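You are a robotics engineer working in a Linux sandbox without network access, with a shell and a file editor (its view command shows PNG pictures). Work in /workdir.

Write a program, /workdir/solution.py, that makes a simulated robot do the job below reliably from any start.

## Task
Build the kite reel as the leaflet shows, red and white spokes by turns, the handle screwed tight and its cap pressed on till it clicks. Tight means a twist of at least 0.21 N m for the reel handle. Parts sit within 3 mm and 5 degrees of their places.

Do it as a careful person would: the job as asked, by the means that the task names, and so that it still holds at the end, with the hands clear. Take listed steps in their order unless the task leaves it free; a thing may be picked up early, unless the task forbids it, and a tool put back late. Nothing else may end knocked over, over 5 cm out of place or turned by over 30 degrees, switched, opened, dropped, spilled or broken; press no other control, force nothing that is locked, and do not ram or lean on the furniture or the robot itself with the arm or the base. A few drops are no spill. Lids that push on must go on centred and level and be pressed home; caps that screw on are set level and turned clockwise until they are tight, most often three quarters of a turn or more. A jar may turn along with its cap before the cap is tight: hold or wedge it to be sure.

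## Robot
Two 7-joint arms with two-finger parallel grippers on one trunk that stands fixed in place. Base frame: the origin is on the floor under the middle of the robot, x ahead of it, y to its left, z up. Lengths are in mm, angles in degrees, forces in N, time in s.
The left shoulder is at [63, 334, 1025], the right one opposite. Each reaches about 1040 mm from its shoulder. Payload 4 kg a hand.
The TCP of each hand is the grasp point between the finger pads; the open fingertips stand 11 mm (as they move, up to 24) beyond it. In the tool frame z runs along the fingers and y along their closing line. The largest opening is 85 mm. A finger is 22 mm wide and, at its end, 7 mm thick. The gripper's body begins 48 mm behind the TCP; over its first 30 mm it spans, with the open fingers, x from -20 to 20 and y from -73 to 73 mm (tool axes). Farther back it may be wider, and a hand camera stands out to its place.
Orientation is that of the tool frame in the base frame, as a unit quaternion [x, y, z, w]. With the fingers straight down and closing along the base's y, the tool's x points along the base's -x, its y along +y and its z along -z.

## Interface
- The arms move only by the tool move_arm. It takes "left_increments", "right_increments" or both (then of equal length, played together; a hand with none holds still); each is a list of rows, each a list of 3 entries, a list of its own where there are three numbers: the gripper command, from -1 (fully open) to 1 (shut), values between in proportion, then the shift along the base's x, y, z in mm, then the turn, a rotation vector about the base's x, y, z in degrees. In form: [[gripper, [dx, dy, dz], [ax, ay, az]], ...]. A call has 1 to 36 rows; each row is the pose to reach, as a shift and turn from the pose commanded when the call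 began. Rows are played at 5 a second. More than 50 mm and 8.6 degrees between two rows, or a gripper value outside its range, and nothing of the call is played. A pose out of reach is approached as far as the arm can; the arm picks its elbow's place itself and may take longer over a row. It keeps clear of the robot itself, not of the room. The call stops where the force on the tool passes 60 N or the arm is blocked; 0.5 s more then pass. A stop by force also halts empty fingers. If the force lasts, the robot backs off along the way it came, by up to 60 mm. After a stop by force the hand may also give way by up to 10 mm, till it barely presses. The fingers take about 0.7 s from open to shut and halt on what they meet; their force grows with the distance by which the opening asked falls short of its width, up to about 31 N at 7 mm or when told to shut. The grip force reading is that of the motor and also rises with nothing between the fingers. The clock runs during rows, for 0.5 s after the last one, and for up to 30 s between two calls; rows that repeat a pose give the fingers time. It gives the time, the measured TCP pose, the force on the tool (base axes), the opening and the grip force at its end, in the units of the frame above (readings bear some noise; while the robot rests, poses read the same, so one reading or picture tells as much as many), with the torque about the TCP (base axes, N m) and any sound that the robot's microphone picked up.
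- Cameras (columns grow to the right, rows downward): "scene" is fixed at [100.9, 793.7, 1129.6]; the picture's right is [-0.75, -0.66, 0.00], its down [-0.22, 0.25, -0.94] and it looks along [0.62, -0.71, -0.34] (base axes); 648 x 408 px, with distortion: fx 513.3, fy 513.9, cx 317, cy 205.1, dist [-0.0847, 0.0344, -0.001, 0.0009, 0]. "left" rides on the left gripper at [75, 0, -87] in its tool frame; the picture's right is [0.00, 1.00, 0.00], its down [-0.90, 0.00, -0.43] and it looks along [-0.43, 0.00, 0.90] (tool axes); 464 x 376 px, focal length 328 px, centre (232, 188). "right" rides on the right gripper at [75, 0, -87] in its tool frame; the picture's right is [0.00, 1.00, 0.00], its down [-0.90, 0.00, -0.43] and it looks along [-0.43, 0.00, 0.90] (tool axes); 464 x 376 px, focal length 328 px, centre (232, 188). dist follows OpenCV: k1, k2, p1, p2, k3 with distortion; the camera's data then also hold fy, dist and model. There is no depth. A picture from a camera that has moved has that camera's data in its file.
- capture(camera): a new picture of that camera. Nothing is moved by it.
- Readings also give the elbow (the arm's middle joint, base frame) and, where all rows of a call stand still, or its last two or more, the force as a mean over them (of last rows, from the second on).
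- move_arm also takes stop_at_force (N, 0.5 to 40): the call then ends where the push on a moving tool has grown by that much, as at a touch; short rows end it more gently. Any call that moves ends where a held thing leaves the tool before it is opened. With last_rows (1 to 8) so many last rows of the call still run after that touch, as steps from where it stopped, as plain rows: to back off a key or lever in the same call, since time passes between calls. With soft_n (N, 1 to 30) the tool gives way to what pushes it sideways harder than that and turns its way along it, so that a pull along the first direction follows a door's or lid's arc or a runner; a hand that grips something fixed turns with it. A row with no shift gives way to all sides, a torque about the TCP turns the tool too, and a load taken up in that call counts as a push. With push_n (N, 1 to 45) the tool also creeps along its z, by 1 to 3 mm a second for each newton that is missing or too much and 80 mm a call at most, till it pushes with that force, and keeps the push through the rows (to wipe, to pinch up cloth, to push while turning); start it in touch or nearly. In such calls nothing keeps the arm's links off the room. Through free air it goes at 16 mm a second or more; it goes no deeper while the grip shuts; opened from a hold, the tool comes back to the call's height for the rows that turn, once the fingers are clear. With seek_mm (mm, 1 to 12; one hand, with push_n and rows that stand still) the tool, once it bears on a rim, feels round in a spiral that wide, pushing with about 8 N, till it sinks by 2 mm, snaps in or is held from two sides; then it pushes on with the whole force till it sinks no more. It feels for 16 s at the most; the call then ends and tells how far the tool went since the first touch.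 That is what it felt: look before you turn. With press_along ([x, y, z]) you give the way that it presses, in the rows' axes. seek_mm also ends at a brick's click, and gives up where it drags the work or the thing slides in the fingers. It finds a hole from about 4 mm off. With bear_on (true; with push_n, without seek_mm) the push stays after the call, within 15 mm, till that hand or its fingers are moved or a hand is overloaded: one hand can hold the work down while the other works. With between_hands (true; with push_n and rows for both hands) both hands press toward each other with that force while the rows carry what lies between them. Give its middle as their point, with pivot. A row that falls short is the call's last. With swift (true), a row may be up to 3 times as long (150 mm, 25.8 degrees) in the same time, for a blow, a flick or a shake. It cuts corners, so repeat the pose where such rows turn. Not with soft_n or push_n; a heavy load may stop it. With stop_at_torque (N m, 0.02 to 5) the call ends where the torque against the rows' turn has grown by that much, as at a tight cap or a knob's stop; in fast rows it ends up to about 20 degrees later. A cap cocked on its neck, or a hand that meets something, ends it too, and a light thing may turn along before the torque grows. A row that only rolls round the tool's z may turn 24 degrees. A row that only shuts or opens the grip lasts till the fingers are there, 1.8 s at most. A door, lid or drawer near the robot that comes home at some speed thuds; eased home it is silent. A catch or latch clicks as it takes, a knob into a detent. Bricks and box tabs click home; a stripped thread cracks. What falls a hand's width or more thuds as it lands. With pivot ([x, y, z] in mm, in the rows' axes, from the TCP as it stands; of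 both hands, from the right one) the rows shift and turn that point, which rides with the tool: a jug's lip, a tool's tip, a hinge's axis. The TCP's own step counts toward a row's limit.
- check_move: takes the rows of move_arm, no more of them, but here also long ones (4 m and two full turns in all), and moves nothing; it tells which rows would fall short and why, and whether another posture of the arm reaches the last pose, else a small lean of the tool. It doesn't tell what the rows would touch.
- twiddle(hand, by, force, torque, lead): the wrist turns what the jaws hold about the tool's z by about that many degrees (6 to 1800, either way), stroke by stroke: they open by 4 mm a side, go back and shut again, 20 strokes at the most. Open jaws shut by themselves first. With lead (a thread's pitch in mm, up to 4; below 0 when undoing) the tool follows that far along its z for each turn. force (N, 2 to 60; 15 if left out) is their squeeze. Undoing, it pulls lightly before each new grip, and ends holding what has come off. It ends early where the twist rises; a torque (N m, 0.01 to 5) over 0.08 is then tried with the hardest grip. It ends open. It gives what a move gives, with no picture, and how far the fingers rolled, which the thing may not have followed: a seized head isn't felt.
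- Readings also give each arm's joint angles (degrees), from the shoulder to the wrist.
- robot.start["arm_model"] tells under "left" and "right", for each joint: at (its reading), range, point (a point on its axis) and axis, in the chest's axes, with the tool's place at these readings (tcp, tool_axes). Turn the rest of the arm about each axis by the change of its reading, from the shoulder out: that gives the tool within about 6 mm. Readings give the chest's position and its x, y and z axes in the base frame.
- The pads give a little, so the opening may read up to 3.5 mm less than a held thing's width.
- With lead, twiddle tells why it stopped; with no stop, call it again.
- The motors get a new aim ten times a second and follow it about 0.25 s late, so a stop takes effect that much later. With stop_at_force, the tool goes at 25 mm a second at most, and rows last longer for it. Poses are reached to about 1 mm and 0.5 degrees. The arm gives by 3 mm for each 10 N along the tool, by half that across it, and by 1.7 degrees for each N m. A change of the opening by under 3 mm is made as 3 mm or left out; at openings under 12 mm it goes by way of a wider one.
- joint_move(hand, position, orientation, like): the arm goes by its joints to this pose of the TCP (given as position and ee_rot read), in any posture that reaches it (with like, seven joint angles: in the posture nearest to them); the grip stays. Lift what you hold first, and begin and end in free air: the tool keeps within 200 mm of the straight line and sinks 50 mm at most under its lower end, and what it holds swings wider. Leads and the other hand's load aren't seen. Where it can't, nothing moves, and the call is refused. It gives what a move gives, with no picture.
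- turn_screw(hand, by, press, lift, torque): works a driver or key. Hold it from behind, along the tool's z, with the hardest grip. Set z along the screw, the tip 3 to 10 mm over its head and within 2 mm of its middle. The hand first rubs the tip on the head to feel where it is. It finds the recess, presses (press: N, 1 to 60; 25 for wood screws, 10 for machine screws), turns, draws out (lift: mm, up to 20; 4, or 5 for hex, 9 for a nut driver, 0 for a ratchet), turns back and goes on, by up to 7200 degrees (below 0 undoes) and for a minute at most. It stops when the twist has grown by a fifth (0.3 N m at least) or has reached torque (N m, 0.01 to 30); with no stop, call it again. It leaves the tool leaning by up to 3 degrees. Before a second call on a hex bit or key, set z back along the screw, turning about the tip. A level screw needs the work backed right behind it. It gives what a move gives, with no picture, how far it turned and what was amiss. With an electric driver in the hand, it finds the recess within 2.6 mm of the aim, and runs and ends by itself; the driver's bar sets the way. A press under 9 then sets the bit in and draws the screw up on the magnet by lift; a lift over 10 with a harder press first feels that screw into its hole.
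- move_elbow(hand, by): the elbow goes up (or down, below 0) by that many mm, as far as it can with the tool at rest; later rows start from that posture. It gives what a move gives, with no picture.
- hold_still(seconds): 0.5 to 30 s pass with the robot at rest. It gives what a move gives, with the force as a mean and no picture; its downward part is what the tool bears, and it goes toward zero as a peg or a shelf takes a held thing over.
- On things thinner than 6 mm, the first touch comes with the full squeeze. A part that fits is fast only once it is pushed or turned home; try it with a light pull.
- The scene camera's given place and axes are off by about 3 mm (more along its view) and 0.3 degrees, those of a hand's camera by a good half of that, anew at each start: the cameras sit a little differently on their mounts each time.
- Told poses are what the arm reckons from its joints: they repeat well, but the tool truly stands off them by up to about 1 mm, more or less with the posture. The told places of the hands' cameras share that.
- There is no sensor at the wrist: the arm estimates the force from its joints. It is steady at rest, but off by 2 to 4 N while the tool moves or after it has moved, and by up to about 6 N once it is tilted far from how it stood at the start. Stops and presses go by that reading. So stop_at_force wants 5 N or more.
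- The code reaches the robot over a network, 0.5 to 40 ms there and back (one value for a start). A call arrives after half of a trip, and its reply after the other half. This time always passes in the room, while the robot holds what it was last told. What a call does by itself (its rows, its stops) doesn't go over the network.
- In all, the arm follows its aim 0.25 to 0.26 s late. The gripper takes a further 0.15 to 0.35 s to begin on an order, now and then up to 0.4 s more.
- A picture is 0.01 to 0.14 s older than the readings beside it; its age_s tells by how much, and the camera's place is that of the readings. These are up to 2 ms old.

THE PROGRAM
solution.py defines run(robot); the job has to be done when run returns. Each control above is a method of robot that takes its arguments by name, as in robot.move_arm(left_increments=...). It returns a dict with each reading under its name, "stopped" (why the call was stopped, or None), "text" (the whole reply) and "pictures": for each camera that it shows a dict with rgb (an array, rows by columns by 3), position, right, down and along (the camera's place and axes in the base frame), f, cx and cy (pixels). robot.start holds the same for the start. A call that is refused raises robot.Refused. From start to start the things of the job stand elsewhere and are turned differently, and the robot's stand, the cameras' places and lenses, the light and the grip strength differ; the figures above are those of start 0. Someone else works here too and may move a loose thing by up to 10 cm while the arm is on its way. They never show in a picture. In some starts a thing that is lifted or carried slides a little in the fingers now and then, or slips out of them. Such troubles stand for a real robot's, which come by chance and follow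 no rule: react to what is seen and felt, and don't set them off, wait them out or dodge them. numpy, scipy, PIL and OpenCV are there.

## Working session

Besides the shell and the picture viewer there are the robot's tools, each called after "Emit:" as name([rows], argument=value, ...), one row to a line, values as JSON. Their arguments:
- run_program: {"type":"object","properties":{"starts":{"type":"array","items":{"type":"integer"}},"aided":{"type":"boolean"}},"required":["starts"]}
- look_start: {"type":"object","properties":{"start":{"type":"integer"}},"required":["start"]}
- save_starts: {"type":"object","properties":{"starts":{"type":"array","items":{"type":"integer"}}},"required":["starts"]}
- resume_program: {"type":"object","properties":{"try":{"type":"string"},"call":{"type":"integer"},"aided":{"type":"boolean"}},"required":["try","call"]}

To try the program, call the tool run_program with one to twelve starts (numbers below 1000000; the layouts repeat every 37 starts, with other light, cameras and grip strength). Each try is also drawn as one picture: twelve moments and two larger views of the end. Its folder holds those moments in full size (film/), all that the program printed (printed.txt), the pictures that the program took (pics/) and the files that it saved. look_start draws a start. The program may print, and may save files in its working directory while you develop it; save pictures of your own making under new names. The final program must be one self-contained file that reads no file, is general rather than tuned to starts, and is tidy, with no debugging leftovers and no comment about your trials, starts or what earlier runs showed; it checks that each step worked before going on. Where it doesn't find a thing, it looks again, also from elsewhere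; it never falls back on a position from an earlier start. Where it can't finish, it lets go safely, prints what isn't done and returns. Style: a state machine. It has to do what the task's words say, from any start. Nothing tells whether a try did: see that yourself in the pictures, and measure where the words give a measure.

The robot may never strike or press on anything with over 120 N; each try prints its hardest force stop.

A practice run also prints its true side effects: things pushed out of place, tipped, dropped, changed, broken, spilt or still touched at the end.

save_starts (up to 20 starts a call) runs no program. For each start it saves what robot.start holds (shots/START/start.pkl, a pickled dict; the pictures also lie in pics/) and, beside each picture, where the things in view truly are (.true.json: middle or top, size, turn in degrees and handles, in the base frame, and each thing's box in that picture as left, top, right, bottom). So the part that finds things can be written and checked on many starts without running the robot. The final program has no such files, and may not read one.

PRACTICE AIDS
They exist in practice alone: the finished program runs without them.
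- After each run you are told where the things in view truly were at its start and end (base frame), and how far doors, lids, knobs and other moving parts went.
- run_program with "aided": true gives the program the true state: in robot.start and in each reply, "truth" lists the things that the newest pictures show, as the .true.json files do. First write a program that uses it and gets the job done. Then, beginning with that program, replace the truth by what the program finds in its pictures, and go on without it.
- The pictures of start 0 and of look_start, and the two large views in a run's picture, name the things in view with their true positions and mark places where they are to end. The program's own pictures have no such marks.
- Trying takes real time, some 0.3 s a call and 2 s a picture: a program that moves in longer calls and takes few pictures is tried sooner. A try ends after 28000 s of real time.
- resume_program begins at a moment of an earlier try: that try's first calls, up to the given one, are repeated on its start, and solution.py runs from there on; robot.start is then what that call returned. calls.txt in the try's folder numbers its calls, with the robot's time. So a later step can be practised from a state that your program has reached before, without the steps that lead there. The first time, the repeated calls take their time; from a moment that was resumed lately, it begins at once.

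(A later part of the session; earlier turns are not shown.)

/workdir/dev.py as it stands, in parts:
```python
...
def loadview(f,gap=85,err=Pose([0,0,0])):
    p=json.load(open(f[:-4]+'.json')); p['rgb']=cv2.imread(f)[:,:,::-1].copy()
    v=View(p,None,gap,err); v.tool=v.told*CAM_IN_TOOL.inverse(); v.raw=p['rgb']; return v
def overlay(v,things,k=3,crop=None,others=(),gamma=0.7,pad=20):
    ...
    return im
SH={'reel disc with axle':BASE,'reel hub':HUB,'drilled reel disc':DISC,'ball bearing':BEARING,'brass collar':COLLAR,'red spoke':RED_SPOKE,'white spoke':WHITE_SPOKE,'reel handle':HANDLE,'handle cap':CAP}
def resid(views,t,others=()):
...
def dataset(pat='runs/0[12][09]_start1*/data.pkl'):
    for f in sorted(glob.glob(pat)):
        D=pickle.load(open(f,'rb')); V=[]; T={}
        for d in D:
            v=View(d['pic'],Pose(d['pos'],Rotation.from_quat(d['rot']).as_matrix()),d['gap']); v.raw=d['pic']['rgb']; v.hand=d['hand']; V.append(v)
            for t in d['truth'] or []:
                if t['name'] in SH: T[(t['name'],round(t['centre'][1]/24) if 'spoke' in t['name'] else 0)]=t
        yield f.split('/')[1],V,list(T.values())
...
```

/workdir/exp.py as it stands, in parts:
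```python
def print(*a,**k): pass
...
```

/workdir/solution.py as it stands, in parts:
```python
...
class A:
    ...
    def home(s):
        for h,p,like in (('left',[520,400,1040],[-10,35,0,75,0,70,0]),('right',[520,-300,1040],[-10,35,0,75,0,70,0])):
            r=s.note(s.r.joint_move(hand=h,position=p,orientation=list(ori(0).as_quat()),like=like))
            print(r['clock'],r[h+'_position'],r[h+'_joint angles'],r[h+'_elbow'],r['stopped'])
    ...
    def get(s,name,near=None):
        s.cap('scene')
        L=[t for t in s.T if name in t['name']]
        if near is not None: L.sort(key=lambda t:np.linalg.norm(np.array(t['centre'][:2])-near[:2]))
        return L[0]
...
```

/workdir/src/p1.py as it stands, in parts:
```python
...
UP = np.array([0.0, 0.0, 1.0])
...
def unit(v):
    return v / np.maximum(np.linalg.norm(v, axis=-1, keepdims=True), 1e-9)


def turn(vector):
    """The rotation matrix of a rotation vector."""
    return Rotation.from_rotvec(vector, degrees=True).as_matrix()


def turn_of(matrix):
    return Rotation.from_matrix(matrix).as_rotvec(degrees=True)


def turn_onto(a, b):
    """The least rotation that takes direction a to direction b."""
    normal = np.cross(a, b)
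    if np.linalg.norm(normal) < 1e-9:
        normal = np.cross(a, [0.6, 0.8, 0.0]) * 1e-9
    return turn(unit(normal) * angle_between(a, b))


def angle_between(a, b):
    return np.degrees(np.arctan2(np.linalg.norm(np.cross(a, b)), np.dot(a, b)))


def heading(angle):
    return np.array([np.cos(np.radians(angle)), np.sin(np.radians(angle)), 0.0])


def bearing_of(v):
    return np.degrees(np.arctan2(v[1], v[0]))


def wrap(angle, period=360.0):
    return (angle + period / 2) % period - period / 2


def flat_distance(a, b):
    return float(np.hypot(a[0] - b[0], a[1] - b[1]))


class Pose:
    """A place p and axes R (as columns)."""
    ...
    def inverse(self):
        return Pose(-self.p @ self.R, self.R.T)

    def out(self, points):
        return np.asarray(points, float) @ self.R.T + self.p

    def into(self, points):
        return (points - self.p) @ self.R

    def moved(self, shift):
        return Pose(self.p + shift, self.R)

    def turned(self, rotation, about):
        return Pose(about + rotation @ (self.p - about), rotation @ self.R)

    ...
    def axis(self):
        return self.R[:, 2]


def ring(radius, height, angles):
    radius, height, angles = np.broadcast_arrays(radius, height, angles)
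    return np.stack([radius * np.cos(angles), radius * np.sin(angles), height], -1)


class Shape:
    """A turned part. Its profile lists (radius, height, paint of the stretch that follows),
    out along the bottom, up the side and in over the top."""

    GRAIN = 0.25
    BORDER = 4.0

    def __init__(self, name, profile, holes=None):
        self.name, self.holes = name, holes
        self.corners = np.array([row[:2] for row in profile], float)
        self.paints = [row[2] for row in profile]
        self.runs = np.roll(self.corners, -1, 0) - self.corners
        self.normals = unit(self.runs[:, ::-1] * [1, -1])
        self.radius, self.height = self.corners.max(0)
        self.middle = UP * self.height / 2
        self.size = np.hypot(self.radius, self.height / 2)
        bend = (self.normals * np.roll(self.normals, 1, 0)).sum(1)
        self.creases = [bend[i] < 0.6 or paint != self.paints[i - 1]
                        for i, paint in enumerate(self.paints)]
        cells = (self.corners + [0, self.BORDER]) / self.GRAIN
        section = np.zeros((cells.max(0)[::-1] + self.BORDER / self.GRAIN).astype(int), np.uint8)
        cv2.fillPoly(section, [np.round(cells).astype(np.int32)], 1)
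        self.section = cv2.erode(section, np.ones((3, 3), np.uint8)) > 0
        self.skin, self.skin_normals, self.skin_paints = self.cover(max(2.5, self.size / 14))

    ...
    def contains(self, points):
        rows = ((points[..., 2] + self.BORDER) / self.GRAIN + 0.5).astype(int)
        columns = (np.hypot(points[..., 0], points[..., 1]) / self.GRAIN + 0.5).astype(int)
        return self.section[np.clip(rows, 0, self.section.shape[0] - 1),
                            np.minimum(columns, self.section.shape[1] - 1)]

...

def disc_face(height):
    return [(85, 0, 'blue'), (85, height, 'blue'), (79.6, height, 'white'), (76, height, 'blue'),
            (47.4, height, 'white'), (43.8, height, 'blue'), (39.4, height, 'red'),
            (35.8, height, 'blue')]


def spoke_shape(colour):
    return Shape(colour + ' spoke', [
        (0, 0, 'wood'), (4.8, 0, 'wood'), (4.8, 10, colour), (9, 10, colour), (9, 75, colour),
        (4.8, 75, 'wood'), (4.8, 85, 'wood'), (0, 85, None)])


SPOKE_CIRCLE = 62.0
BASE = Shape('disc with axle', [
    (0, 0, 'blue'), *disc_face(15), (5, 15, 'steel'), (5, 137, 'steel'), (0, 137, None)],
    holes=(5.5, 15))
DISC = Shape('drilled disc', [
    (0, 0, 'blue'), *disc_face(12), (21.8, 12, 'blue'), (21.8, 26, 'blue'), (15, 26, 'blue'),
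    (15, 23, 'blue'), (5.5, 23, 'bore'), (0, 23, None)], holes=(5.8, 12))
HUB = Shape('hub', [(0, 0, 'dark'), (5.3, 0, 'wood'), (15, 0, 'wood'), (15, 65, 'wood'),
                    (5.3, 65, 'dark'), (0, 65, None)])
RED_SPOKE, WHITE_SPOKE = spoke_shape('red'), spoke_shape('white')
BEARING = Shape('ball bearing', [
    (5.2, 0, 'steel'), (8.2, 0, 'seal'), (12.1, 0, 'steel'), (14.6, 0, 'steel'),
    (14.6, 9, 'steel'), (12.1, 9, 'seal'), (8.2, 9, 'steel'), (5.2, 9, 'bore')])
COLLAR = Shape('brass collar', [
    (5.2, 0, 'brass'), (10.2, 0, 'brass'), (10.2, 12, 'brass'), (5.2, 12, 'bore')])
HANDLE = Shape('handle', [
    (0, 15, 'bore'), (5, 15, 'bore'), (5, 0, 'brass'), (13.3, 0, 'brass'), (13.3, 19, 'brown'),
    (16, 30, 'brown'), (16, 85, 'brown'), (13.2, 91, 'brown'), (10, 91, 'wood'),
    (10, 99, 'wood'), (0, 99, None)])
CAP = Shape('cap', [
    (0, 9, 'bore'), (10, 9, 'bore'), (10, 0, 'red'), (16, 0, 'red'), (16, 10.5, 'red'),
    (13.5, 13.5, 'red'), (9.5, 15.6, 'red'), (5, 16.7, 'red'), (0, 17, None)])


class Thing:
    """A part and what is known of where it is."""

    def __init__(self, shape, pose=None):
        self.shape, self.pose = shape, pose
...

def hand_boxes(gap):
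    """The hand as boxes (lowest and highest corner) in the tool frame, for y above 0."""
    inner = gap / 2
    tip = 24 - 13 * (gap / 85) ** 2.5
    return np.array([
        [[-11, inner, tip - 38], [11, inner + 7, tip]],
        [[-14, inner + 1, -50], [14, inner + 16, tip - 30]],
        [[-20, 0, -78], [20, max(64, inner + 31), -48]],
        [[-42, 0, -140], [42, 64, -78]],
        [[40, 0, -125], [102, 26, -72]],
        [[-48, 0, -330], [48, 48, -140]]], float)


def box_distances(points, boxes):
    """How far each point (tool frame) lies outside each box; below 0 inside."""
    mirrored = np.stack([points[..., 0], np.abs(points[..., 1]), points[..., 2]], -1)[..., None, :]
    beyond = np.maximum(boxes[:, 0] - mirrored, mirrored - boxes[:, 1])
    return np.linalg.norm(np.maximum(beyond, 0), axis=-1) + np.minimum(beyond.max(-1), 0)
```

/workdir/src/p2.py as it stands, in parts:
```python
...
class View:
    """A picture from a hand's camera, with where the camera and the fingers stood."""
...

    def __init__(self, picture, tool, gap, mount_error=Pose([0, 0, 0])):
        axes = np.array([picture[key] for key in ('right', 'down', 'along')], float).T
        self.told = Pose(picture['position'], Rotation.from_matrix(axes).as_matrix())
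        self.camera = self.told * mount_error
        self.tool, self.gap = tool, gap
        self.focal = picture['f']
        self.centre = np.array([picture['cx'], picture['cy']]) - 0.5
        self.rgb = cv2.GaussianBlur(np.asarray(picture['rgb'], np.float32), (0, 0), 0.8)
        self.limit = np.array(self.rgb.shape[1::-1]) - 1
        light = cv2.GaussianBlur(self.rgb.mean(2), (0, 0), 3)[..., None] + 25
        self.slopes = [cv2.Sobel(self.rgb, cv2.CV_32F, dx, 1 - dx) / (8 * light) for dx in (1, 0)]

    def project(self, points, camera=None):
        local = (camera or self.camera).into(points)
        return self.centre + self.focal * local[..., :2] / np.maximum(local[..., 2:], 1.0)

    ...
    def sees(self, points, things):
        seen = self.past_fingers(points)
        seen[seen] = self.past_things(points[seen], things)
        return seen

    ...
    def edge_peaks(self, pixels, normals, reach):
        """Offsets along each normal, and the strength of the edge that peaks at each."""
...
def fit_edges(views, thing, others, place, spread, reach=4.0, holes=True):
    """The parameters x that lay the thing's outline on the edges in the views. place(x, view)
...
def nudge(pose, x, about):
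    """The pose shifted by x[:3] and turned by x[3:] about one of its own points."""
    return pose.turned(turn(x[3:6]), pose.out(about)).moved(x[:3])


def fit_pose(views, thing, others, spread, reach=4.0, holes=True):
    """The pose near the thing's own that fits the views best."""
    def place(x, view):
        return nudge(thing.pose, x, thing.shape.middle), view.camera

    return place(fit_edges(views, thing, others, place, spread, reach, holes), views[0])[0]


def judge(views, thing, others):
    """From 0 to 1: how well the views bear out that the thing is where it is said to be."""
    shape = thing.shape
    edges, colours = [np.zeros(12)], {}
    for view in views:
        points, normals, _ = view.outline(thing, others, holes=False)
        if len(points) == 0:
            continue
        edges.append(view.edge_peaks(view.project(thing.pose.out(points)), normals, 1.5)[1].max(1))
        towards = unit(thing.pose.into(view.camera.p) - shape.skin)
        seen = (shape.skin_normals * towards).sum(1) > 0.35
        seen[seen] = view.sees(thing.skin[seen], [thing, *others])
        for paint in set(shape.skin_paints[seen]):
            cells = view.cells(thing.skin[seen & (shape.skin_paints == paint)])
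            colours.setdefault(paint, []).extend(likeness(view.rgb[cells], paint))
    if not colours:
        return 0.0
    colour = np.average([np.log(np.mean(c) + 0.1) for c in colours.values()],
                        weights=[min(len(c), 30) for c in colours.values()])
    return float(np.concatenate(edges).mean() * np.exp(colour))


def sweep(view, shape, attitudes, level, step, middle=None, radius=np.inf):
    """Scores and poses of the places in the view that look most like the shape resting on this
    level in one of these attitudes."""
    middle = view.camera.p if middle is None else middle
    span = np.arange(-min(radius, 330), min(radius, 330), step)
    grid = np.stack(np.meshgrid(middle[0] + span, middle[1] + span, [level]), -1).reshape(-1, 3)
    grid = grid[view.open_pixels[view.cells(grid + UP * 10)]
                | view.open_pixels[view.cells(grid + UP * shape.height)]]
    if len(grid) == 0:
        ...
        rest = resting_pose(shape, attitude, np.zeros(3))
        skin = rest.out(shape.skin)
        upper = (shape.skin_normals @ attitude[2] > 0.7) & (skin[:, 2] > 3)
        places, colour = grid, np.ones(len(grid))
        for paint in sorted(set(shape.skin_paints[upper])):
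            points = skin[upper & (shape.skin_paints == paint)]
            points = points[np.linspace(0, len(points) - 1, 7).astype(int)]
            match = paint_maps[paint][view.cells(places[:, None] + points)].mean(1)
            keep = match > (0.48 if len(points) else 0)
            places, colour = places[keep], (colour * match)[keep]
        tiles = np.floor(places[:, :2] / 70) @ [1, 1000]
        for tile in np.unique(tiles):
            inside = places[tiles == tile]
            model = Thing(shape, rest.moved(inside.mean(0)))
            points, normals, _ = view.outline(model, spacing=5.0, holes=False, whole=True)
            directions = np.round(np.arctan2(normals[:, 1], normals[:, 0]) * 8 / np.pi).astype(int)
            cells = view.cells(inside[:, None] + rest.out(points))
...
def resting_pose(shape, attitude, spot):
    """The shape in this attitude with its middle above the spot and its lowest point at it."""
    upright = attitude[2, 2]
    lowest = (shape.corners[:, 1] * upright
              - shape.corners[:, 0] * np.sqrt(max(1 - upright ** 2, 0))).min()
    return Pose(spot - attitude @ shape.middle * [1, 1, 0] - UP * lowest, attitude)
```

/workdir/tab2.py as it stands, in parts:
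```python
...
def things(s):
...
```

```bash
cd /workdir; grep -n "push_n\|bear_on" runs/017_start0/solution.py runs/018_start0/solution.py runs/016_start0/solution.py | head; sed -n '/^def run/,$p' runs/017_start0/solution.py | head -60; cut -c1-170 runs/017_start0/printed.txt | tail -32
```

```text
runs/017_start0/solution.py:78:    a.rel(r,[0,0,0],6,push_n=25,bear_on=True,press_along=[0,0,-1]); a.cap(r); a.tr('axle')
runs/018_start0/solution.py:81:    a.rel(h,[0,0,0],12,push_n=20); a.tr('cap')
runs/018_start0/solution.py:82:    a.rel(h,[0,0,0],12,push_n=35); a.tr('cap')
runs/016_start0/solution.py:71:    a.rel(h,[0,0,0],4,push_n=30)
runs/016_start0/solution.py:73:        a.rel(h,[0,0,0],2,rv=[0,0,-8],hold=3,push_n=30)
def run(robot):
    a=A(robot); h='left'; O=ori(0); a.g[h]=0; a.g['right']=0
    print(robot.start['left_joint angles'])
    c=np.array(a.get('axle')['centre'][:2])
    y0=(a.pose(h)[1]*O.inv()).as_rotvec(degrees=True)[2]
    a.go(h,[*c,955],rv=[0,0,(60-y0)%360],v=True)
    r='right'; a.grip(r,0)
    p=c-u(40)*68
    R=ori(40,60); tip=R.apply([0,0,24])
    a.go(r,[*(p-u(40)*80),900],R,v=True); a.go(r,np.array([*p,860])-tip,R,v=True); a.cap(r)
    a.rel(r,[0,0,-25],12,stop_at_force=6)
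    a.rel(r,[0,0,0],6,push_n=25,bear_on=True,press_along=[0,0,-1]); a.cap(r); a.tr('axle')
    a.grip(h,0)
    for i in range(12):
        a.rel(h,[0,0,0],2,rv=[0,0,-8],hold=2)
        a.cap('scene'); print('      yaw',(a.pose(h)[1]*O.inv()).as_rotvec(degrees=True)[2].round(1),[(t['yaw'],t['centre']) for t in a.T if t['name'] in('reel handle','reel disc with axle')],a.last['right_ft_force'])
    a.grip(h,45); a.cap(h)
492.7 right [550.4, -299.9, 900.3] F [-0.5, -0.1, 0.6] T [-0.05, 0.09, 0.08] gap 0.0 24.5
495.3 right [520.0, 55.0, 899.9] F [0.2, -0.7, 3.5] T [-0.28, 0.28, 0.02] gap 0.0 23.2 [44.4, 37.2, 6.2, 128.6, 3.0, -45.6, -5.1]
496.2 right [567.1, 93.0, 871.8] F [-1.3, 0.7, 2.0] T [-0.24, 0.23, -0.1] gap 0.0 24.0 [44.1, 44.4, 6.8, 117.6, 5.0, -42.0, -7.2]
498.8 right [566.7, 93.1, 857.1] F [-0.5, 1.0, 4.1] T [-0.48, 0.52, -0.04] gap 0.0 21.2 stopped in row 10 (right hand): the force on the tool changed by as much as was as
500.5 right [566.9, 92.9, 856.4] F [-8.5, -5.9, 24.9] T [-0.35, 0.36, -0.05] gap 0.0 20.9
   T reel disc with axle [634.0, 150.0, 813.0] -167.0 0 [744.0, 881.0]
501.9 left [633.6, 149.9, 956.3] F [1.7, -2.4, 2.0] T [0.29, 0.37, 0.15] gap 31.5 31.0
503.2 left [633.8, 150.1, 956.2] F [2.4, -2.1, 1.9] T [0.08, -0.12, 0.19] gap 30.9 30.6
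      yaw 52.5 [(-167.0, [634.0, 150.0, 813.0]), (36.0, [634.0, 150.0, 917.0])] [-7.6, -5.2, 24.3]
504.6 left [633.8, 150.1, 956.1] F [3.6, -1.1, 1.2] T [0.01, 0.02, 0.35] gap 31.3 31.2
      yaw 44.5 [(-167.0, [634.0, 150.0, 813.0]), (31.0, [634.0, 150.0, 917.0])] [-6.6, -4.6, 24.2]
505.9 left [633.9, 150.1, 955.9] F [4.4, -1.4, 1.3] T [0.11, 0.26, 0.47] gap 31.3 30.8
      yaw 36.7 [(-167.0, [635.0, 150.0, 813.0]), (25.0, [635.0, 150.0, 917.0])] [-6.5, -4.5, 23.7]
507.3 left [634.1, 149.9, 955.9] F [3.0, -1.3, 2.0] T [-0.12, 0.1, 0.25] gap 31.5 30.3
      yaw 28.5 [(-168.0, [635.0, 150.0, 813.0]), (19.0, [635.0, 150.0, 917.0])] [-6.7, -4.0, 23.7]
508.6 left [632.7, 149.6, 955.7] F [-0.7, -1.8, 0.5] T [0.18, 0.08, 0.36] gap 31.9 30.8
      yaw 20.5 [(-168.0, [635.0, 151.0, 813.0]), (19.0, [635.0, 151.0, 917.0])] [-5.8, -3.2, 23.7]
510.0 left [634.4, 150.3, 955.4] F [1.4, -0.9, -0.2] T [-0.03, -0.07, 0.03] gap 31.5 30.8
      yaw 12.1 [(-168.0, [635.0, 151.0, 813.0]), (19.0, [635.0, 151.0, 917.0])] [-6.5, -3.3, 24.1]
511.3 left [633.4, 150.5, 955.8] F [0.0, 1.4, 1.6] T [0.3, 0.18, 0.43] gap 30.9 30.3
      yaw 4.6 [(-168.0, [636.0, 151.0, 813.0]), (19.0, [636.0, 151.0, 917.0])] [-5.4, -2.7, 23.3]
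512.7 left [633.9, 149.9, 955.7] F [0.6, -0.4, 2.2] T [0.3, 0.07, 0.54] gap 31.5 31.4
      yaw -3.2 [(-169.0, [638.0, 150.0, 813.0]), (17.0, [638.0, 150.0, 917.0])] [-4.3, -1.6, 23.4]
514.0 left [633.1, 150.5, 955.6] F [0.1, 1.8, 1.5] T [0.22, 0.06, 0.39] gap 31.9 30.3
      yaw -11.5 [(-170.0, [638.0, 150.0, 813.0]), (16.0, [638.0, 150.0, 917.0])] [-3.0, -1.1, 23.2]
515.4 left [633.9, 151.0, 955.7] F [-0.4, 1.8, 1.3] T [0.18, 0.09, 0.18] gap 31.9 31.3
      yaw -19.6 [(-170.0, [639.0, 149.0, 813.0]), (15.0, [639.0, 149.0, 917.0])] [-4.1, -1.7, 24.4]
516.7 left [634.3, 151.5, 955.7] F [0.4, 2.6, 2.0] T [0.22, 0.09, 0.18] gap 31.3 30.8
      yaw -27.7 [(-171.0, [639.0, 149.0, 813.0]), (15.0, [639.0, 149.0, 917.0])] [-3.0, -1.1, 23.9]
518.1 left [635.6, 150.2, 955.6] F [4.2, 0.8, 1.7] T [0.15, 0.19, 0.43] gap 31.3 30.8
      yaw -35.2 [(-173.0, [641.0, 147.0, 813.0]), (13.0, [641.0, 147.0, 917.0])] [-2.8, -0.8, 24.2]
519.6 left [634.1, 149.9, 955.8] F [1.0, 1.0, 0.1] T [-0.03, 0.03, 0.15] gap 45.1 0.1
```

```bash
cd /workdir/src; python3 - <<'EOF'
s=open('p1.py').read()
a=s.index("def disc_face"); b=s.index("def hand_boxes")
s=s[:a]+'''def disc_face(height):
    return [(0, 0, 'blue'), (85, 0, 'blue'), (85, height, 'blue'), (79.6, height, 'white'),
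            (76, height, 'blue'), (47.4, height, 'white'), (43.8, height, 'blue'),
            (39.4, height, 'red'), (35.8, height, 'blue')]


def spoke_shape(colour):
    return Shape(colour + ' spoke', [
        (0, 0, 'wood'), (4.8, 0, 'wood'), (4.8, 10, colour), (9, 10, colour), (9, 75, colour),
        (4.8, 75, 'wood'), (4.8, 85, 'wood'), (0, 85, None)], grip=(18, 64, 13), two_way=True)


SPOKE_CIRCLE = 62.0
BASE = Shape('disc with axle', [
    *disc_face(15), (5, 15, 'steel'), (5, 137, 'steel'), (0, 137, None)],
    grip=(10, 94, 5), holes=(5.5, 15))
DISC = Shape('drilled disc', [
    *disc_face(12), (21.8, 12, 'blue'), (21.8, 26, 'blue'), (15, 26, 'blue'), (15, 23, 'blue'),
    (5.5, 23, 'bore'), (0, 23, None)], grip=(43, 20, 16.5), holes=(5.8, 12))
HUB = Shape('hub', [
    (0, 0, 'dark'), (5.3, 0, 'wood'), (15, 0, 'wood'), (15, 65, 'wood'), (5.3, 65, 'dark'),
    (0, 65, None)], grip=(30, 54, 16), two_way=True)
RED_SPOKE, WHITE_SPOKE = spoke_shape('red'), spoke_shape('white')
BEARING = Shape('ball bearing', [
    (5.2, 0, 'steel'), (8.2, 0, 'seal'), (12.1, 0, 'steel'), (14.6, 0, 'steel'),
    (14.6, 9, 'steel'), (12.1, 9, 'seal'), (8.2, 9, 'steel'), (5.2, 9, 'bore')],
    grip=(29, 5, 20), two_way=True)
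COLLAR = Shape('brass collar', [
    (5.2, 0, 'brass'), (10.2, 0, 'brass'), (10.2, 12, 'brass'), (5.2, 12, 'bore')],
    grip=(20, 6, 20), two_way=True)
HANDLE = Shape('handle', [
    (0, 15, 'bore'), (5, 15, 'bore'), (5, 0, 'brass'), (13.3, 0, 'brass'), (13.3, 19, 'brown'),
    (16, 30, 'brown'), (16, 85, 'brown'), (13.2, 91, 'brown'), (10, 91, 'wood'),
    (10, 99, 'wood'), (0, 99, None)], grip=(32, 67, 12))
CAP = Shape('cap', [
    (0, 9, 'bore'), (10, 9, 'bore'), (10, 0, 'red'), (16, 0, 'red'), (16, 10.5, 'red'),
    (13.5, 13.5, 'red'), (9.5, 15.6, 'red'), (5, 16.7, 'red'), (0, 17, None)], grip=(32, 6, 19.5))
OVER = turn([180, 0, 0])


class Thing:
    """A part and what is known of where it is. Once fitted it has a seat on the reel."""

    def __init__(self, shape, pose=None):
        self.shape, self.pose = shape, pose
        self.seat = None
        self.last_seen = None
        self.views = []

    @property
    def middle(self):
        return self.pose.out(self.shape.middle)

    @property
    def skin(self):
        return self.pose.out(self.shape.skin)

    @property
    def lean(self):
        return angle_between(self.pose.axis, UP)

    def distances(self, points):
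        """How far the points lie outside the cylinder that encloses the thing."""
        local = self.pose.into(points) - self.shape.middle
        beyond = np.stack([np.hypot(local[..., 0], local[..., 1]) - self.shape.radius,
                           np.abs(local[..., 2]) - self.shape.height / 2], -1)
        return np.linalg.norm(np.maximum(beyond, 0), axis=-1) + np.minimum(beyond.max(-1), 0)

    def overlaps(self, other):
        inner = self.middle + 0.7 * (self.skin - self.middle)
        return other.shape.contains(other.pose.into(inner)).mean() > 0.1


def tool_axes(yaw, tilt=0.0):
    """Fingers down, the camera on the side of this yaw, the fingers swung toward it by tilt."""
    return turn([0, 0, yaw]) @ turn([0, -tilt, 0]) @ OVER


def finger_length(gap):
    return 24 - 13 * (gap / 85) ** 2.5


'''+s[b:]
s=s.replace('''    inner = gap / 2
    tip = 24 - 13 * (gap / 85) ** 2.5
''','''    inner, tip = gap / 2, finger_length(gap)
''')
s=s.replace('''    out along the bottom, up the side and in over the top."""''','''    out along the bottom, up the side and in over the top. grip gives the width between the
    pads, the height at which they hold, and how far that spot lies beyond the TCP."""''')
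s=s.replace('''    def __init__(self, name, profile, holes=None):
        self.name, self.holes = name, holes
''','''    def __init__(self, name, profile, grip, holes=None, two_way=False):
        self.name, self.holes, self.two_way = name, holes, two_way
        self.width, self.grip_height, self.grip_depth = grip
''')
open('p1.py','w').write(s)
s=open('p2.py').read()
s=s.replace('''    edges, colours = [np.zeros(12)], {}
''','''    edges, cores, colours = [np.zeros(12)], [np.zeros(4)], {}
''').replace('''1.5)[1].max(1))
''','''1.5)[1].max(1))
        cores.append(edges[-1][np.hypot(points[:, 0], points[:, 1]) < 25])
''').replace('''    return float(np.concatenate(edges).mean() * np.exp(colour))
''','''    edge = 0.7 * np.concatenate(edges).mean() + 0.3 * np.concatenate(cores).mean()
    return float(edge * np.exp(colour))
''').replace("keep = match > (0.48 if len(points) else 0)","keep = match > 0.48")
s+='''

def fit_spin(views, thing, others):
    """The disc's pose, turned by up to 30 degrees so that its holes lie on those in the views."""
    radius, height = thing.shape.holes
    spins = np.arange(-30, 30, 1.0)
    centres = ring(SPOKE_CIRCLE, height, np.radians(spins[:, None] + np.arange(0, 360, 60)))
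    rim = ring(radius, 0.0, np.arange(10) * np.pi / 5)
    points = thing.pose.out(centres[:, :, None] + rim)
    scores = np.zeros(len(spins))
    for view in views:
        pixels = view.project(points)
        normals = unit(pixels - view.project(thing.pose.out(centres))[:, :, None])
        strengths = view.edge_peaks(pixels.reshape(-1, 2), normals.reshape(-1, 2), 1.5)[1].max(1)
        strengths[~view.sees(points.reshape(-1, 3), others)] = 0.15
        scores += strengths.reshape(len(spins), -1).mean(1)
    return thing.pose * Pose([0, 0, 0], turn([0, 0, spins[scores.argmax()]]))
'''
open('p2.py','w').write(s)
EOF
cat > p3.py <<'EOF'


# ---------------------------------------------------------------- what is where

class Fault(Exception):
    """A step went wrong in a way that another try may mend."""


def level_attitude(R):
    """The attitude nearest to R that has its axis straight up or straight down."""
    return turn_onto(R[:, 2], UP * np.sign(R[2, 2])) @ R


def lying_attitude(yaw):
    return turn([0, 0, yaw]) @ turn([0, 90, 0])


class Bench:
    """The parts, and the board and the table that they lie on."""

    SURE = 0.42
    LIKELY = 0.3
    BOARD_HALF = np.array([170, 430])
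    BOARD_THICKNESS = 9.0
    RACK_MIDDLE, RACK_HALF, RACK_HEIGHT = np.array([-35, 255]), np.array([20, 144]), 10.0

    def __init__(self):
        shapes = [BASE, DISC, *[RED_SPOKE] * 3, *[WHITE_SPOKE] * 3,
                  BEARING, CAP, HANDLE, HUB, COLLAR]
        self.things = [Thing(shape) for shape in shapes]
        self.base, self.disc = self.things[:2]
        self.board_top = 744.0
        self.board = None

    def one(self, shape):
        return next(thing for thing in self.things if thing.shape is shape)

    def known(self, *but):
        return [thing for thing in self.things if thing.pose is not None and thing not in but]

    def fitted(self):
        return [thing for thing in self.things if thing.seat is not None]

    def obstacles(self, *but):
        return np.concatenate([thing.skin for thing in self.known(*but)] + [np.zeros((1, 3))])

    def set_reel(self, pose):
        self.base.pose = pose
        for thing in self.fitted():
            thing.pose = pose * thing.seat

    def beyond_board(self, points):
        """How far the points lie outside the board's outline; below 0 inside."""
        return (np.abs(self.board.into(points)[..., :2]) - self.BOARD_HALF).max(-1)

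    def beyond_rack(self, points):
        local = self.board.into(points)[..., :2]
        return (np.abs(local - self.RACK_MIDDLE) - self.RACK_HALF).max(-1)

    def ground(self, points, margin=3.0):
        """The height of the table, the board or the rack under the points."""
        return (self.board_top - self.BOARD_THICKNESS * (self.beyond_board(points) > margin)
                + self.RACK_HEIGHT * (self.beyond_rack(points) < margin))

    def place_board(self):
        """Takes the board's place from the spokes in its rack, and its height from the base."""
        spokes = np.array([thing.pose.p for thing in self.known()
                           if thing.shape in (RED_SPOKE, WHITE_SPOKE) and thing.lean < 15])
        if len(spokes) < 3 or self.base.pose is None:
            raise Fault('the rack of spokes or the disc with the axle was not found')
        slope = np.polyfit(spokes[:, 1], spokes[:, 0], 1)[0]
        ends = spokes[[spokes[:, 1].argmin(), spokes[:, 1].argmax()]]
        rack = Pose(ends.mean(0), turn([0, 0, -np.degrees(np.arctan(slope))]))
        self.board = rack * Pose([*-self.RACK_MIDDLE, 0])
        if abs(self.base.pose.p[2] - self.board_top) > 7:
            self.board_top = self.base.pose.p[2]

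    def settle(self, thing):
        """Sets a thing that rests level, or nearly so, exactly on what bears it."""
        shape, pose = thing.shape, thing.pose
        levels = [self.board_top - self.BOARD_THICKNESS, self.board_top]
        beyond = self.beyond_board(thing.middle)
        if abs(beyond) > shape.radius + 4 or shape in (BASE, DISC):
            levels = [levels[int(beyond < 0)]]
        if abs(thing.lean - 90) < 5:
            attitude = turn_onto(pose.axis, pose.axis * [1, 1, 0]) @ pose.R
        elif min(thing.lean, 180 - thing.lean) < (5 if shape.height > 30 else 11):
            attitude = level_attitude(pose.R)
        else:
            return
        rests = [resting_pose(shape, attitude, np.array([*thing.middle[:2], level]))
                 for level in levels]
        misses = [abs(rest.out(shape.middle)[2] - thing.middle[2]) for rest in rests]
        if min(misses) < 6:
            thing.pose = rests[int(np.argmin(misses))]

    def refine(self, thing, pose, views, first):
        """The score and pose of the best fit to the views, starting from a pose seen in one."""
        shape, others = thing.shape, self.known(thing)
        model = Thing(shape, pose)
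        lying = abs(model.lean - 90) < 45
        lean = 8.0 if lying else 0.3 if shape.holes else 2.0
        model.pose = fit_pose([first], model, others, [4, 4, 1, lean, lean, lean], 5, False)
        ray = unit(first.camera.p - model.middle)
        starts = [(model.pose.moved(ray * rise / ray[2]), lean) for rise in (3, -6)]
        if self.board is not None and abs(self.beyond_board(model.middle)) < shape.size + 5:
            local = self.board.into(model.middle)[:2]
            side = int((np.abs(local) - self.BOARD_HALF).argmax())
            edge = np.cross(UP, self.board.R[:, side] * np.sign(local[side]))
            if not shape.holes and (lying or shape.height < 30):
                slope = turn(edge * (12 if lying else 22))
                starts.append((model.pose.turned(slope, model.middle), 6.0))
        fits = []
        for model.pose, lean in starts:
            model.pose = fit_pose(views, model, others, [4, 4, 3, lean, lean, lean], 5, False)
            if not any(model.overlaps(other) for other in others if other.seat is None):
                fits.append((judge(views, model, others), model.pose))
        return max(fits, key=lambda fit: fit[0], default=(0.0, pose))

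    def attitudes(self, shape, usual):
        """The attitudes in which a part usually rests, or those of one that has fallen."""
        if shape.holes:
            return [np.eye(3)] if usual else []
        if usual != (shape is HANDLE):
            return [np.eye(3)]
        period = 180 if shape.two_way else 360
        step = 7.5 if shape.height > 30 else 15
        lying = [lying_attitude(yaw) for yaw in np.arange(0, period, step)]
        return lying + [OVER] * (shape is CAP)

    def find(self, things, views, usual=True, sure=SURE):
        """Looks for these things, all of one shape, in the views and notes those it finds."""
        shape = things[0].shape
        attitudes = self.attitudes(shape, usual)
        step = 4.0 if len(attitudes) > 1 else 2.0
        places = [(self.board_top - 3, None, np.inf)]
        if self.board is not None and self.base.pose is not None and shape is not BASE:
            deck = self.disc if self.disc.seat else self.base
            places.append((deck.pose.p[2] + deck.shape.holes[1], deck.middle, 85))
        hits = sorted(((score, pose, view) for view in views for place in places
                       for score, pose in sweep(view, shape, attitudes, step, *place)),
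                      key=lambda hit: -hit[0])
        tried, fits = [], []
        for _, pose, view in hits:
            model = Thing(shape, pose)
            if any(model.overlaps(other) for other in self.known(*things) + tried):
                continue
            tried.append(model)
            same_hand = [other for other in views if other.side == view.side]
            fits.append((*self.refine(things[0], pose, same_hand, view), same_hand))
            if len(tried) > len(things) + 3:
                break
        missing = list(things)
        for score, pose, same_hand in sorted(fits, key=lambda fit: -fit[0]):
            model = Thing(shape, pose)
            taken = any(model.overlaps(thing) for thing in things if thing not in missing)
            if missing and score > sure and not taken:
                thing = missing.pop(0)
                thing.pose, thing.views = pose, same_hand
                if shape.holes:
                    thing.pose = fit_spin(same_hand, thing, self.known(thing))
                if self.board is not None:
                    self.settle(thing)
        return not missing

    def find_discs(self, views):
        """The two discs look alike: each is the one whose middle fits it better."""
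        for thing, rival in ((self.base, DISC), (self.disc, BASE)):
            if thing.pose is None and self.find([thing], views):
                swapped = thing.pose.moved(UP * (thing.shape.holes[1] - rival.holes[1]))
                if judge(thing.views, Thing(rival, swapped), []) > judge(thing.views, thing, []):
                    thing.pose = None

    def follow(self, thing, view, reach=8.0):
        """Updates a loose thing from a new view; tells whether it is about where it was."""
        others = self.known(thing)
        model = Thing(thing.shape, thing.pose)
        level = min(model.lean, 180 - model.lean) < 1
        lean, spin = (0.1, 1.0) if level else (2.0, 8.0)
        for span in (reach, 3.0):
            model.pose = fit_pose([view], model, others, [5, 5, 0.3, lean, lean, spin], span)
        if judge([view], model, others) < self.LIKELY:
            return False
        stayed = flat_distance(model.middle, thing.middle) < 5
        thing.views = [old for old in thing.views if stayed and old.side == view.side][-3:] + [view]
        if not level and len(thing.views) > 1:
            model.pose = fit_pose(thing.views, model, others, [2, 2, 2, 4, 4, 4], 3.0)
            self.settle(model)
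            model.pose = fit_pose([view], model, others, [2, 2, 0.1, 0.1, 0.1, 2], 3.0)
        thing.pose = model.pose
        return True

    def follow_reel(self, view, reach=8.0):
        """Updates the reel from its upper disc; tells whether it is about where it was."""
        deck = self.disc if self.disc.seat else self.base
        model, others = Thing(deck.shape, deck.pose), self.known(deck)
        model.pose = fit_pose([view], model, others, [6, 6, 0.5, 0.05, 0.05, 0.1], reach, False)
        spun = fit_spin([view], model, others)
        spin = turn_of(spun.R @ model.pose.R.T)[2]
        model.pose = fit_pose([view], Thing(deck.shape, spun), others, [2, 2, 0.7, 0.05, 0.05, 2], 3)
        if judge([view], model, others) < self.SURE:
            return False
        reel = model.pose * deck.seat.inverse() if deck.seat else model.pose
        self.set_reel(Pose(reel.p, level_attitude(reel.R)))
        if abs(spin) > 8 and deck is self.base:
            self.count_holes(view)
        return True

    def count_holes(self, view):
        """After the base has turned: which of its holes is the first?"""
        poses = [self.base.pose * Pose([0, 0, 0], turn([0, 0, 60 * step])) for step in range(6)]
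        scores = []
        for pose in poses:
            self.set_reel(pose)
            scores.append(sum(judge([view], thing, self.known(thing)) for thing in self.fitted()
                              if thing.shape is not HUB))
        self.set_reel(poses[int(np.argmax(scores))])

    def free_spots(self, thing, radius):
        """Places on the board, and how much room a thing of this radius has at each."""
        xs, ys = (np.arange(-half + 32, half - 31, 12.0) for half in self.BOARD_HALF)
        spots = self.board.out(np.stack(np.meshgrid(xs, ys, [0]), -1).reshape(-1, 3))
        spots[:, 2] = self.board_top
        room = self.beyond_rack(spots)
        for other in self.known(thing):
            if other.middle[2] - other.shape.size < self.board_top + 100:
                apart = np.linalg.norm(spots[:, None, :2] - other.skin[::3, :2], axis=-1)
                room = np.minimum(room, apart.min(1))
        return spots, room - radius
EOF
sed -i 's/def sweep(view, shape, attitudes, level, step, middle=None, radius=np.inf):/def sweep(view, shape, attitudes, step, level, middle=None, radius=np.inf):/; s/    def __init__(self, picture, tool, gap, mount_error=Pose(\[0, 0, 0\])):/    def __init__(self, picture, side, tool, gap, mount_error):/; s/        self.tool, self.gap = tool, gap/        self.side, self.tool, self.gap = side, tool, gap/' p2.py
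cd ..; sed -i "s/v=View(p,None,gap,err)/v=View(p,'left' if 'left' in f else 'right',None,gap,err)/; s/v=View(d\['pic'\],Pose(d\['pos'\],Rotation.from_quat(d\['rot'\]).as_matrix()),d\['gap'\])/v=View(d['pic'],d['hand'],Pose(d['pos'],Rotation.from_quat(d['rot']).as_matrix()),d['gap'],Pose([0,0,0]))/" dev.py
cat > t.py <<'EOF'
from dev import *
for name,V,T in dataset():
    t0=time.time(); b=Bench()
    b.find_discs(V)
    for s in (RED_SPOKE,WHITE_SPOKE): b.find([t for t in b.things if t.shape is s],V)
    b.place_board()
    for t in b.known(): b.settle(t)
    for s in (BEARING,CAP,HANDLE,HUB,COLLAR):
        b.find([b.one(s)],V) or b.find([b.one(s)],V,False)
    line=name[-3:]+' %.0fs'%(time.time()-t0)+str(b.board.p[:2].round())
    for t in b.things:
        tr=[x for x in T if SH[x['name']] is t.shape]
        if t.pose is None: line+=' | '+t.shape.name+' MISSING'; continue
        x=min(tr,key=lambda x:flat_distance(x['centre'],t.middle))
        e=t.middle-x['centre']
        if 'spoke' in t.shape.name and np.abs(e).max()<4: continue
        line+=' | %s %.0f %.0f %.0f'%(t.shape.name[:4],*e)+(' t%.0f/%d'%(t.lean,x['tilt']) if t.lean>.1 or x['tilt'] else '')+(' y%.0f'%wrap(bearing_of(t.pose.R[:,0])-x['yaw'],60) if t.shape.holes else '')+' %.2f'%judge(t.views,t,b.known(t))
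    print(line.replace(' 0.',' .'),flush=True)
EOF
python3 t.py
```

```text
111 16s[688. 120.] | disc -0 -0 -0 y-0 .82 | dril 0 1 0 y0 1.00 | ball -1 1 0 .87 | cap 0 0 1 .93 | hand 1 1 0 t90/90 .77 | hub -1 1 1 .83 | bras -1 2 0 .77
113 17s[688. 121.] | disc 2 2 -0 y-0 .75 | dril 2 1 0 y-0 .90 | ball -0 -0 0 .77 | cap 2 1 0 .73 | hand 2 1 -1 t81/76 .51 | hub -0 1 0 .79 | bras -1 0 0 .79
116 18s[693. 116.] | disc -1 1 -0 y-0 .96 | dril 1 1 0 y1 .98 | ball -2 1 1 .80 | cap 1 1 2 t21/23 .79 | hand 1 1 0 t90/90 .74 | hub -1 1 1 .74 | bras -2 1 0 .73
120 32s[680. 116.] | disc -0 -0 -0 y-0 .77 | dril -0 4 0 y0 .63 | ball -1 -0 0 .64 | cap 0 3 1 t19/0 .81 | hand 0 4 0 t90/90 .51 | hub 1 1 9 t84/90 .71 | bras -0 1 0 .53
121 16s[682. 111.] | disc 2 2 -0 y-0 .85 | dril 2 1 0 y0 .97 | ball -0 -0 0 .78 | cap 2 2 4 t0/24 .79 | hand 2 1 0 t90/90 .71 | hub -1 0 0 .56 | bras -1 1 0 .74
125 16s[682. 117.] | disc 1 -1 -0 y0 .87 | dril 3 1 0 y0 1.00 | ball 1 0 1 .73 | cap 2 -0 1 t15/0 .84 | hand 3 -0 0 t90/90 .74 | hub 2 -1 1 .41 | bras 1 1 0 .65
126 11s[702. 212.] | disc 0 -2 -0 y0 .85 | dril -0 -3 0 y-0 .98 | ball -1 -2 0 .89 | cap 1 0 1 .86 | hand 1 1 0 t90/90 .65 | hub -1 -3 0 .52 | bras -0 -2 0 .86
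129 16s[688.  68.] | disc -2 3 -0 y-0 .82 | dril -1 3 0 y0 .95 | ball 0 -3 1 .71 | cap -2 2 0 .85 | hand -2 2 0 t102/102 .74 | hub -0 -3 0 .52 | bras 0 -2 0 .63
130 18s[694. 122.] | disc 1 1 -0 y0 .83 | dril -5 0 0 y0 .79 | ball 1 1 1 .84 | cap -4 0 0 .55 | hand -5 1 0 t90/90 .53 | hub 4 5 10 .70 | bras 1 2 0 .79
133 18s[689. 121.] | disc 2 0 -0 y-0 .75 | dril -2 1 0 y0 .95 | ball 1 0 0 .73 | cap -2 -0 0 .88 | hand -1 1 0 t90/90 .74 | hub 1 1 1 .61 | bras 1 0 0 .55
134 19s[688. 222.] | disc 1 1 -0 y-0 .80 | dril 1 0 0 y-0 .88 | ball -0 2 1 .70 | cap 1 -3 1 .85 | hand 0 -2 1 t90/90 .60 | hub -0 3 1 .64 | bras -0 2 0 .68
146 17s[686. 121.] | disc -1 1 -0 y-0 .76 | dril 0 1 0 y1 .96 | ball -2 0 1 .75 | cap -0 1 0 .91 | hand 1 1 0 t90/90 .48 | hub -2 1 0 .63 | bras -2 1 0 .59
```

```bash
cd /workdir/src; cat > p4.py <<'EOF'


# ---------------------------------------------------------------- the arms

class Arm:
    """One arm with its hand, its camera and what it holds."""

    UPPER_ARM, FOREARM, HAND = 421.0, 314.0, 310.0
    OPEN = 85.3

    def __init__(self, robot, side):
        self.robot, self.side = robot, side
        start = robot.start
        chest = Pose(start['chest position'], np.array(start['chest axes']).T)
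        self.shoulder = chest.out(start['arm_model'][side]['point'][1])
        self.mount_error = Pose([0, 0, 0])
        self.command = -1.0
        self.load = self.hold = None
        self.note(start)

    def note(self, reply):
        def reading(name):
            return np.array(reply[f'{self.side}_{name}'], float)

        self.pose = Pose(reading('position'), Rotation.from_quat(reading('ee_rot')).as_matrix())
        self.gap, self.joints = float(reading('finger_gap')), reading('joint angles')
        self.force, self.torque = reading('ft_force'), reading('wrist_torque')
        self.stopped, self.text = reply['stopped'] or '', reply['text']
        if self.load is not None:
            thing = self.load
            thing.pose = self.pose * self.hold
            if 'left the tool' in self.stopped or self.gap < thing.shape.width / 2:
                self.load, thing.last_seen, thing.pose = None, thing.middle, None
                raise Fault(f'the {thing.shape.name} slipped out of the {self.side} hand')

    def take(self, thing):
        self.load, self.hold = thing, self.pose.inverse() * thing.pose

    def azimuth(self, point):
        return bearing_of(point - self.shoulder)

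    def posture(self, pose):
        """Joint angles for the pose with the elbow up, and the strain that it takes: 0 when
        it is easy, infinite when it is out of reach."""
        wrist = pose.p - self.HAND * pose.axis - self.shoulder
        span = np.linalg.norm(wrist)
        a, b, c = self.UPPER_ARM, self.FOREARM, np.clip(span, 200, 734)
        pitch = angle_between(UP, wrist) - np.degrees(np.arccos((a * a + c * c - b * b) / (2 * a * c)))
        elbow = 180 - np.degrees(np.arccos((a * a + b * b - c * c) / (2 * a * b)))
        forearm = turn([0, 0, bearing_of(wrist)]) @ turn([0, pitch + elbow, 0])
        hand = forearm.T @ pose.R @ turn([0, 0, 180])
        swivel = wrap(bearing_of(hand[:, 2]), 180)
        hand = turn([0, 0, -swivel]) @ hand
        bend = np.degrees(np.arctan2(hand[0, 2], hand[2, 2]))
        roll = bearing_of((turn([0, -bend, 0]) @ hand)[:, 0])
        joints = np.array([-bearing_of(wrist), pitch, 0, elbow, swivel, bend, roll])
        if not 270 < span < 727 or abs(bend) > 110 or abs(roll) > 150:
            return joints, np.inf
        return joints, (0.15 * max(span - 680, 0) + 0.02 * abs(roll) + 0.1 * max(abs(roll) - 110, 0)
                        + 0.02 * abs(swivel) + 0.2 * max(12 - abs(bend), 0))

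    def strain(self, *poses):
        return max(self.posture(pose)[1] for pose in poses)

    def route(self, goal, step):
        """Poses in a straight line to the goal; the wrist rolls the way that its range allows."""
        start = self.pose
        roll = turn_of(start.R.T @ turn_onto(goal.axis, start.axis) @ goal.R)[2]
        if angle_between(start.axis, goal.axis) > 45 or abs(roll) > 45:
            roll = self.posture(goal)[0][6] - self.joints[6]
        swing = turn_of(goal.R @ turn([0, 0, -roll]) @ start.R.T)

        def attitude(share):
            return turn(swing * share) @ start.R @ turn([0, 0, roll * share])

        pace = max(np.linalg.norm(turn_of(attitude(s + 0.01) @ attitude(s).T)) for s in (0, 0.5, 1))
        count = int(max(np.linalg.norm(goal.p - start.p) / step, pace * 100 / 7.5)) + 1
        return [Pose(start.p + (goal.p - start.p) * share, attitude(share))
                for share in np.arange(1, count + 1) / count]

    def rows(self, poses):
        return [[self.command, (pose.p - self.pose.p).tolist(),
                 turn_of(pose.R @ self.pose.R.T).tolist()] for pose in poses]

    def send(self, rows, **options):
        self.note(self.robot.move_arm(**{f'{self.side}_increments': rows}, **options))

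    def reaches(self, poses):
        rows = self.rows(poses[::-1][::len(poses) // 30 + 1][::-1])
        return 'short' not in self.robot.check_move(**{f'{self.side}_increments': rows})['text']

    def play(self, poses):
        """Goes through the poses, which are a row apart, in free air."""
        calls = np.array_split(np.arange(len(poses)), len(poses) // 22 + 1)
        for call in calls:
            rows = self.rows([poses[i] for i in call])
            self.send(rows + rows[-1:])
            self.check_arrival(poses[call[-1]])

    def check_arrival(self, goal):
        if (self.stopped or np.linalg.norm(self.pose.p - goal.p) > 8
                or np.linalg.norm(turn_of(self.pose.R @ goal.R.T)) > 5):
            raise Fault(f'the {self.side} arm did not get to {goal.p.round()} {self.stopped}')

    def go(self, goal, step=40.0):
        self.play(self.route(goal, step))

    def swing_to(self, goal):
        """Goes to the goal by the joints, into the posture with the elbow up."""
        self.note(self.robot.joint_move(
            hand=self.side, position=goal.p.tolist(), like=self.posture(goal)[0].tolist(),
            orientation=Rotation.from_matrix(goal.R).as_quat().tolist()))
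        self.check_arrival(goal)

    def aim(self, goal, within=0.35):
        """Corrects what a move has missed sideways."""
        for _ in range(4):
            if (flat_distance(self.pose.p, goal.p) < within and abs(self.pose.p[2] - goal.p[2]) < 2
                    and np.linalg.norm(turn_of(self.pose.R @ goal.R.T)) < within):
                break
            self.go(goal, 10.0)

    def feel_to(self, goal, force=10.0, step=5.0):
        """Moves to the goal, but stops at a touch. Tells whether it touched."""
        poses = self.route(goal, step)
        for call in np.array_split(np.arange(len(poses)), len(poses) // 36 + 1):
            self.send(self.rows([poses[i] for i in call]), stop_at_force=force)
            if self.stopped:
                return True
        self.check_arrival(goal)
        return False

    def rise(self, height):
        self.go(self.pose.moved(UP * height), 20.0)

    def stay(self, count=2, **options):
        self.send([[self.command, [0, 0, 0], [0, 0, 0]]] * count, **options)

    def open_to(self, gap):
        self.load = None
        self.command = 1 - 2 * min(gap, self.OPEN) / self.OPEN
        self.stay()

    def shut(self):
        self.command = 1.0
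        self.stay()

    def roll(self, angle, pace=22.0):
        """Rolls the hand about its own axis; above 0 is clockwise when it points down."""
        count = int(abs(angle) / pace) + 1
        self.send([[self.command, [0, 0, 0], (self.pose.axis * angle * (i + 1) / count).tolist()]
                   for i in range(count)])

    def look(self):
        picture = self.robot.capture(camera=self.side)['pictures'][self.side]
        return View(picture, self.side, self.pose, self.gap, self.mount_error)

    def measure_hold(self, view):
        """Updates how the load sits in the fingers, if it has slid."""
        thing = self.load
        pivot = self.hold.into(UP * 12)

        def place(x, _):
            return self.pose * nudge(self.hold, x, pivot), view.camera

        x = fit_edges([view], thing, [], place, [2.5, 0.3, 2.5, 0.3, 4.0, 1.0], 8.0)
        slid = Thing(thing.shape, place(x, view)[0])
        slid.pose = fit_pose([view], slid, [], [0.3] * 3 + [0.5] * 3, 3.0)
        self.hold_fit = (x, judge([view], thing, []), judge([view], slid, []))
        shift = np.linalg.norm(view.project(slid.skin) - view.project(thing.skin), axis=1).mean()
        if shift > 2.0 and judge([view], slid, []) > judge([view], thing, []):
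            thing.pose = slid.pose
            self.take(thing)


# ---------------------------------------------------------------- planning

class Planner:
    """Chooses grips and ways that are in reach and clear of the parts."""

    def __init__(self, bench):
        self.bench = bench

    def headroom(self, tool, gap):
        """How far the fingertips, and the rest of the hand, are above the ground."""
        boxes = hand_boxes(gap)
        corners = np.array([[np.where(pick, high, low) * [1, side, 1] for side in (1, -1)
                             for pick in itertools.product((0, 1), repeat=3)]
                            for low, high in boxes])
        corners = tool.out(corners)
        above = (corners[..., 2] - self.bench.ground(corners)).min(1)
        return above[0], above[1:].min()

    def room(self, tool, gap, obstacles):
        """How far the hand is from the nearest obstacle."""
        near = obstacles[np.linalg.norm(obstacles - tool.p + 130 * tool.axis, axis=1) < 230]
        return box_distances(tool.into(near), hand_boxes(gap)).min(initial=50.0)

    def grip_on(self, shape, pose, yaw, tilt, gap):
        """The hand's pose in the part's frame, as deep as the ground lets it go, or None."""
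        axes = tool_axes(yaw, tilt)
        floor = shape.holes[1] if shape.holes else -np.inf
        for depth in np.arange(shape.grip_depth, finger_length(shape.width) - 0.9, 0.5):
            grip = Pose(UP * shape.grip_height - depth * axes[:, 2], axes)
            tips = grip.out([[x, 0, finger_length(shape.width)] for x in (-11, 11)])
            room = [self.headroom(pose * grip, opening) for opening in (shape.width, gap)]
            if min(room[0][1], room[1][1]) < -5:
                break
            if tips[:, 2].min() > floor + 1 and (np.min(room, 0) > [0.9, 4]).all():
                return grip
        return None

    def picks(self, arm, thing, tilt):
        """(cost, the thing's pose, grip, opening) for each way to take it with this tilt."""
        shape, obstacles = thing.shape, self.bench.obstacles(thing)
        lying = abs(thing.lean - 90) < 45
        poses = [thing.pose]
        if shape.two_way:
            poses.append(thing.pose * Pose(UP * shape.height, OVER))
        for pose in poses:
            first = bearing_of(pose.R.T @ -UP) if lying else 0.0
            for yaw in first + np.arange(0, 360, 180 if lying else 15):
                tool = pose * Pose(UP * shape.grip_height, tool_axes(yaw, tilt))
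                if tool.axis[2] > -0.65 or arm.strain(tool) == np.inf:
                    continue
                for spare in (24, 13):
                    gap = shape.width + spare
                    grip = self.grip_on(shape, pose, yaw, tilt, gap)
                    if grip is None:
                        continue
                    tool = pose * grip
                    room = self.room(tool, gap, obstacles)
                    cost = (arm.strain(tool, tool.moved(UP * 70)) - min(room, 14) - spare / 4
                            + 1.5 * (-grip.into(UP * shape.grip_height)[2] + 2 * 0) * -1)
                    if room > 3 and cost < np.inf:
                        yield cost, pose, grip, gap

    def placing(self, arm, thing, hold, goal, spins, lift):
        """(cost, pose of the hand) for the best of these spins with which a thing that is held
        this way is brought to the goal from above."""
        obstacles, gap = self.bench.obstacles(thing), thing.shape.width + 12
        best = (np.inf, None)
        for spin in spins:
            tool = goal * Pose([0, 0, 0], turn([0, 0, spin])) * hold.inverse()
            strain = arm.strain(tool, tool.moved(UP * lift))
            if strain - 14 >= best[0]:
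                continue
            tips, body = self.headroom(tool, gap)
            room = min(self.room(tool, gap, obstacles), body)
            if tips > -2 and room > -1 and strain - min(room, 14) < best[0]:
                best = (strain - min(room, 14), tool)
        return best

    def plan(self, arm, thing, tilts, goals, spins, lift):
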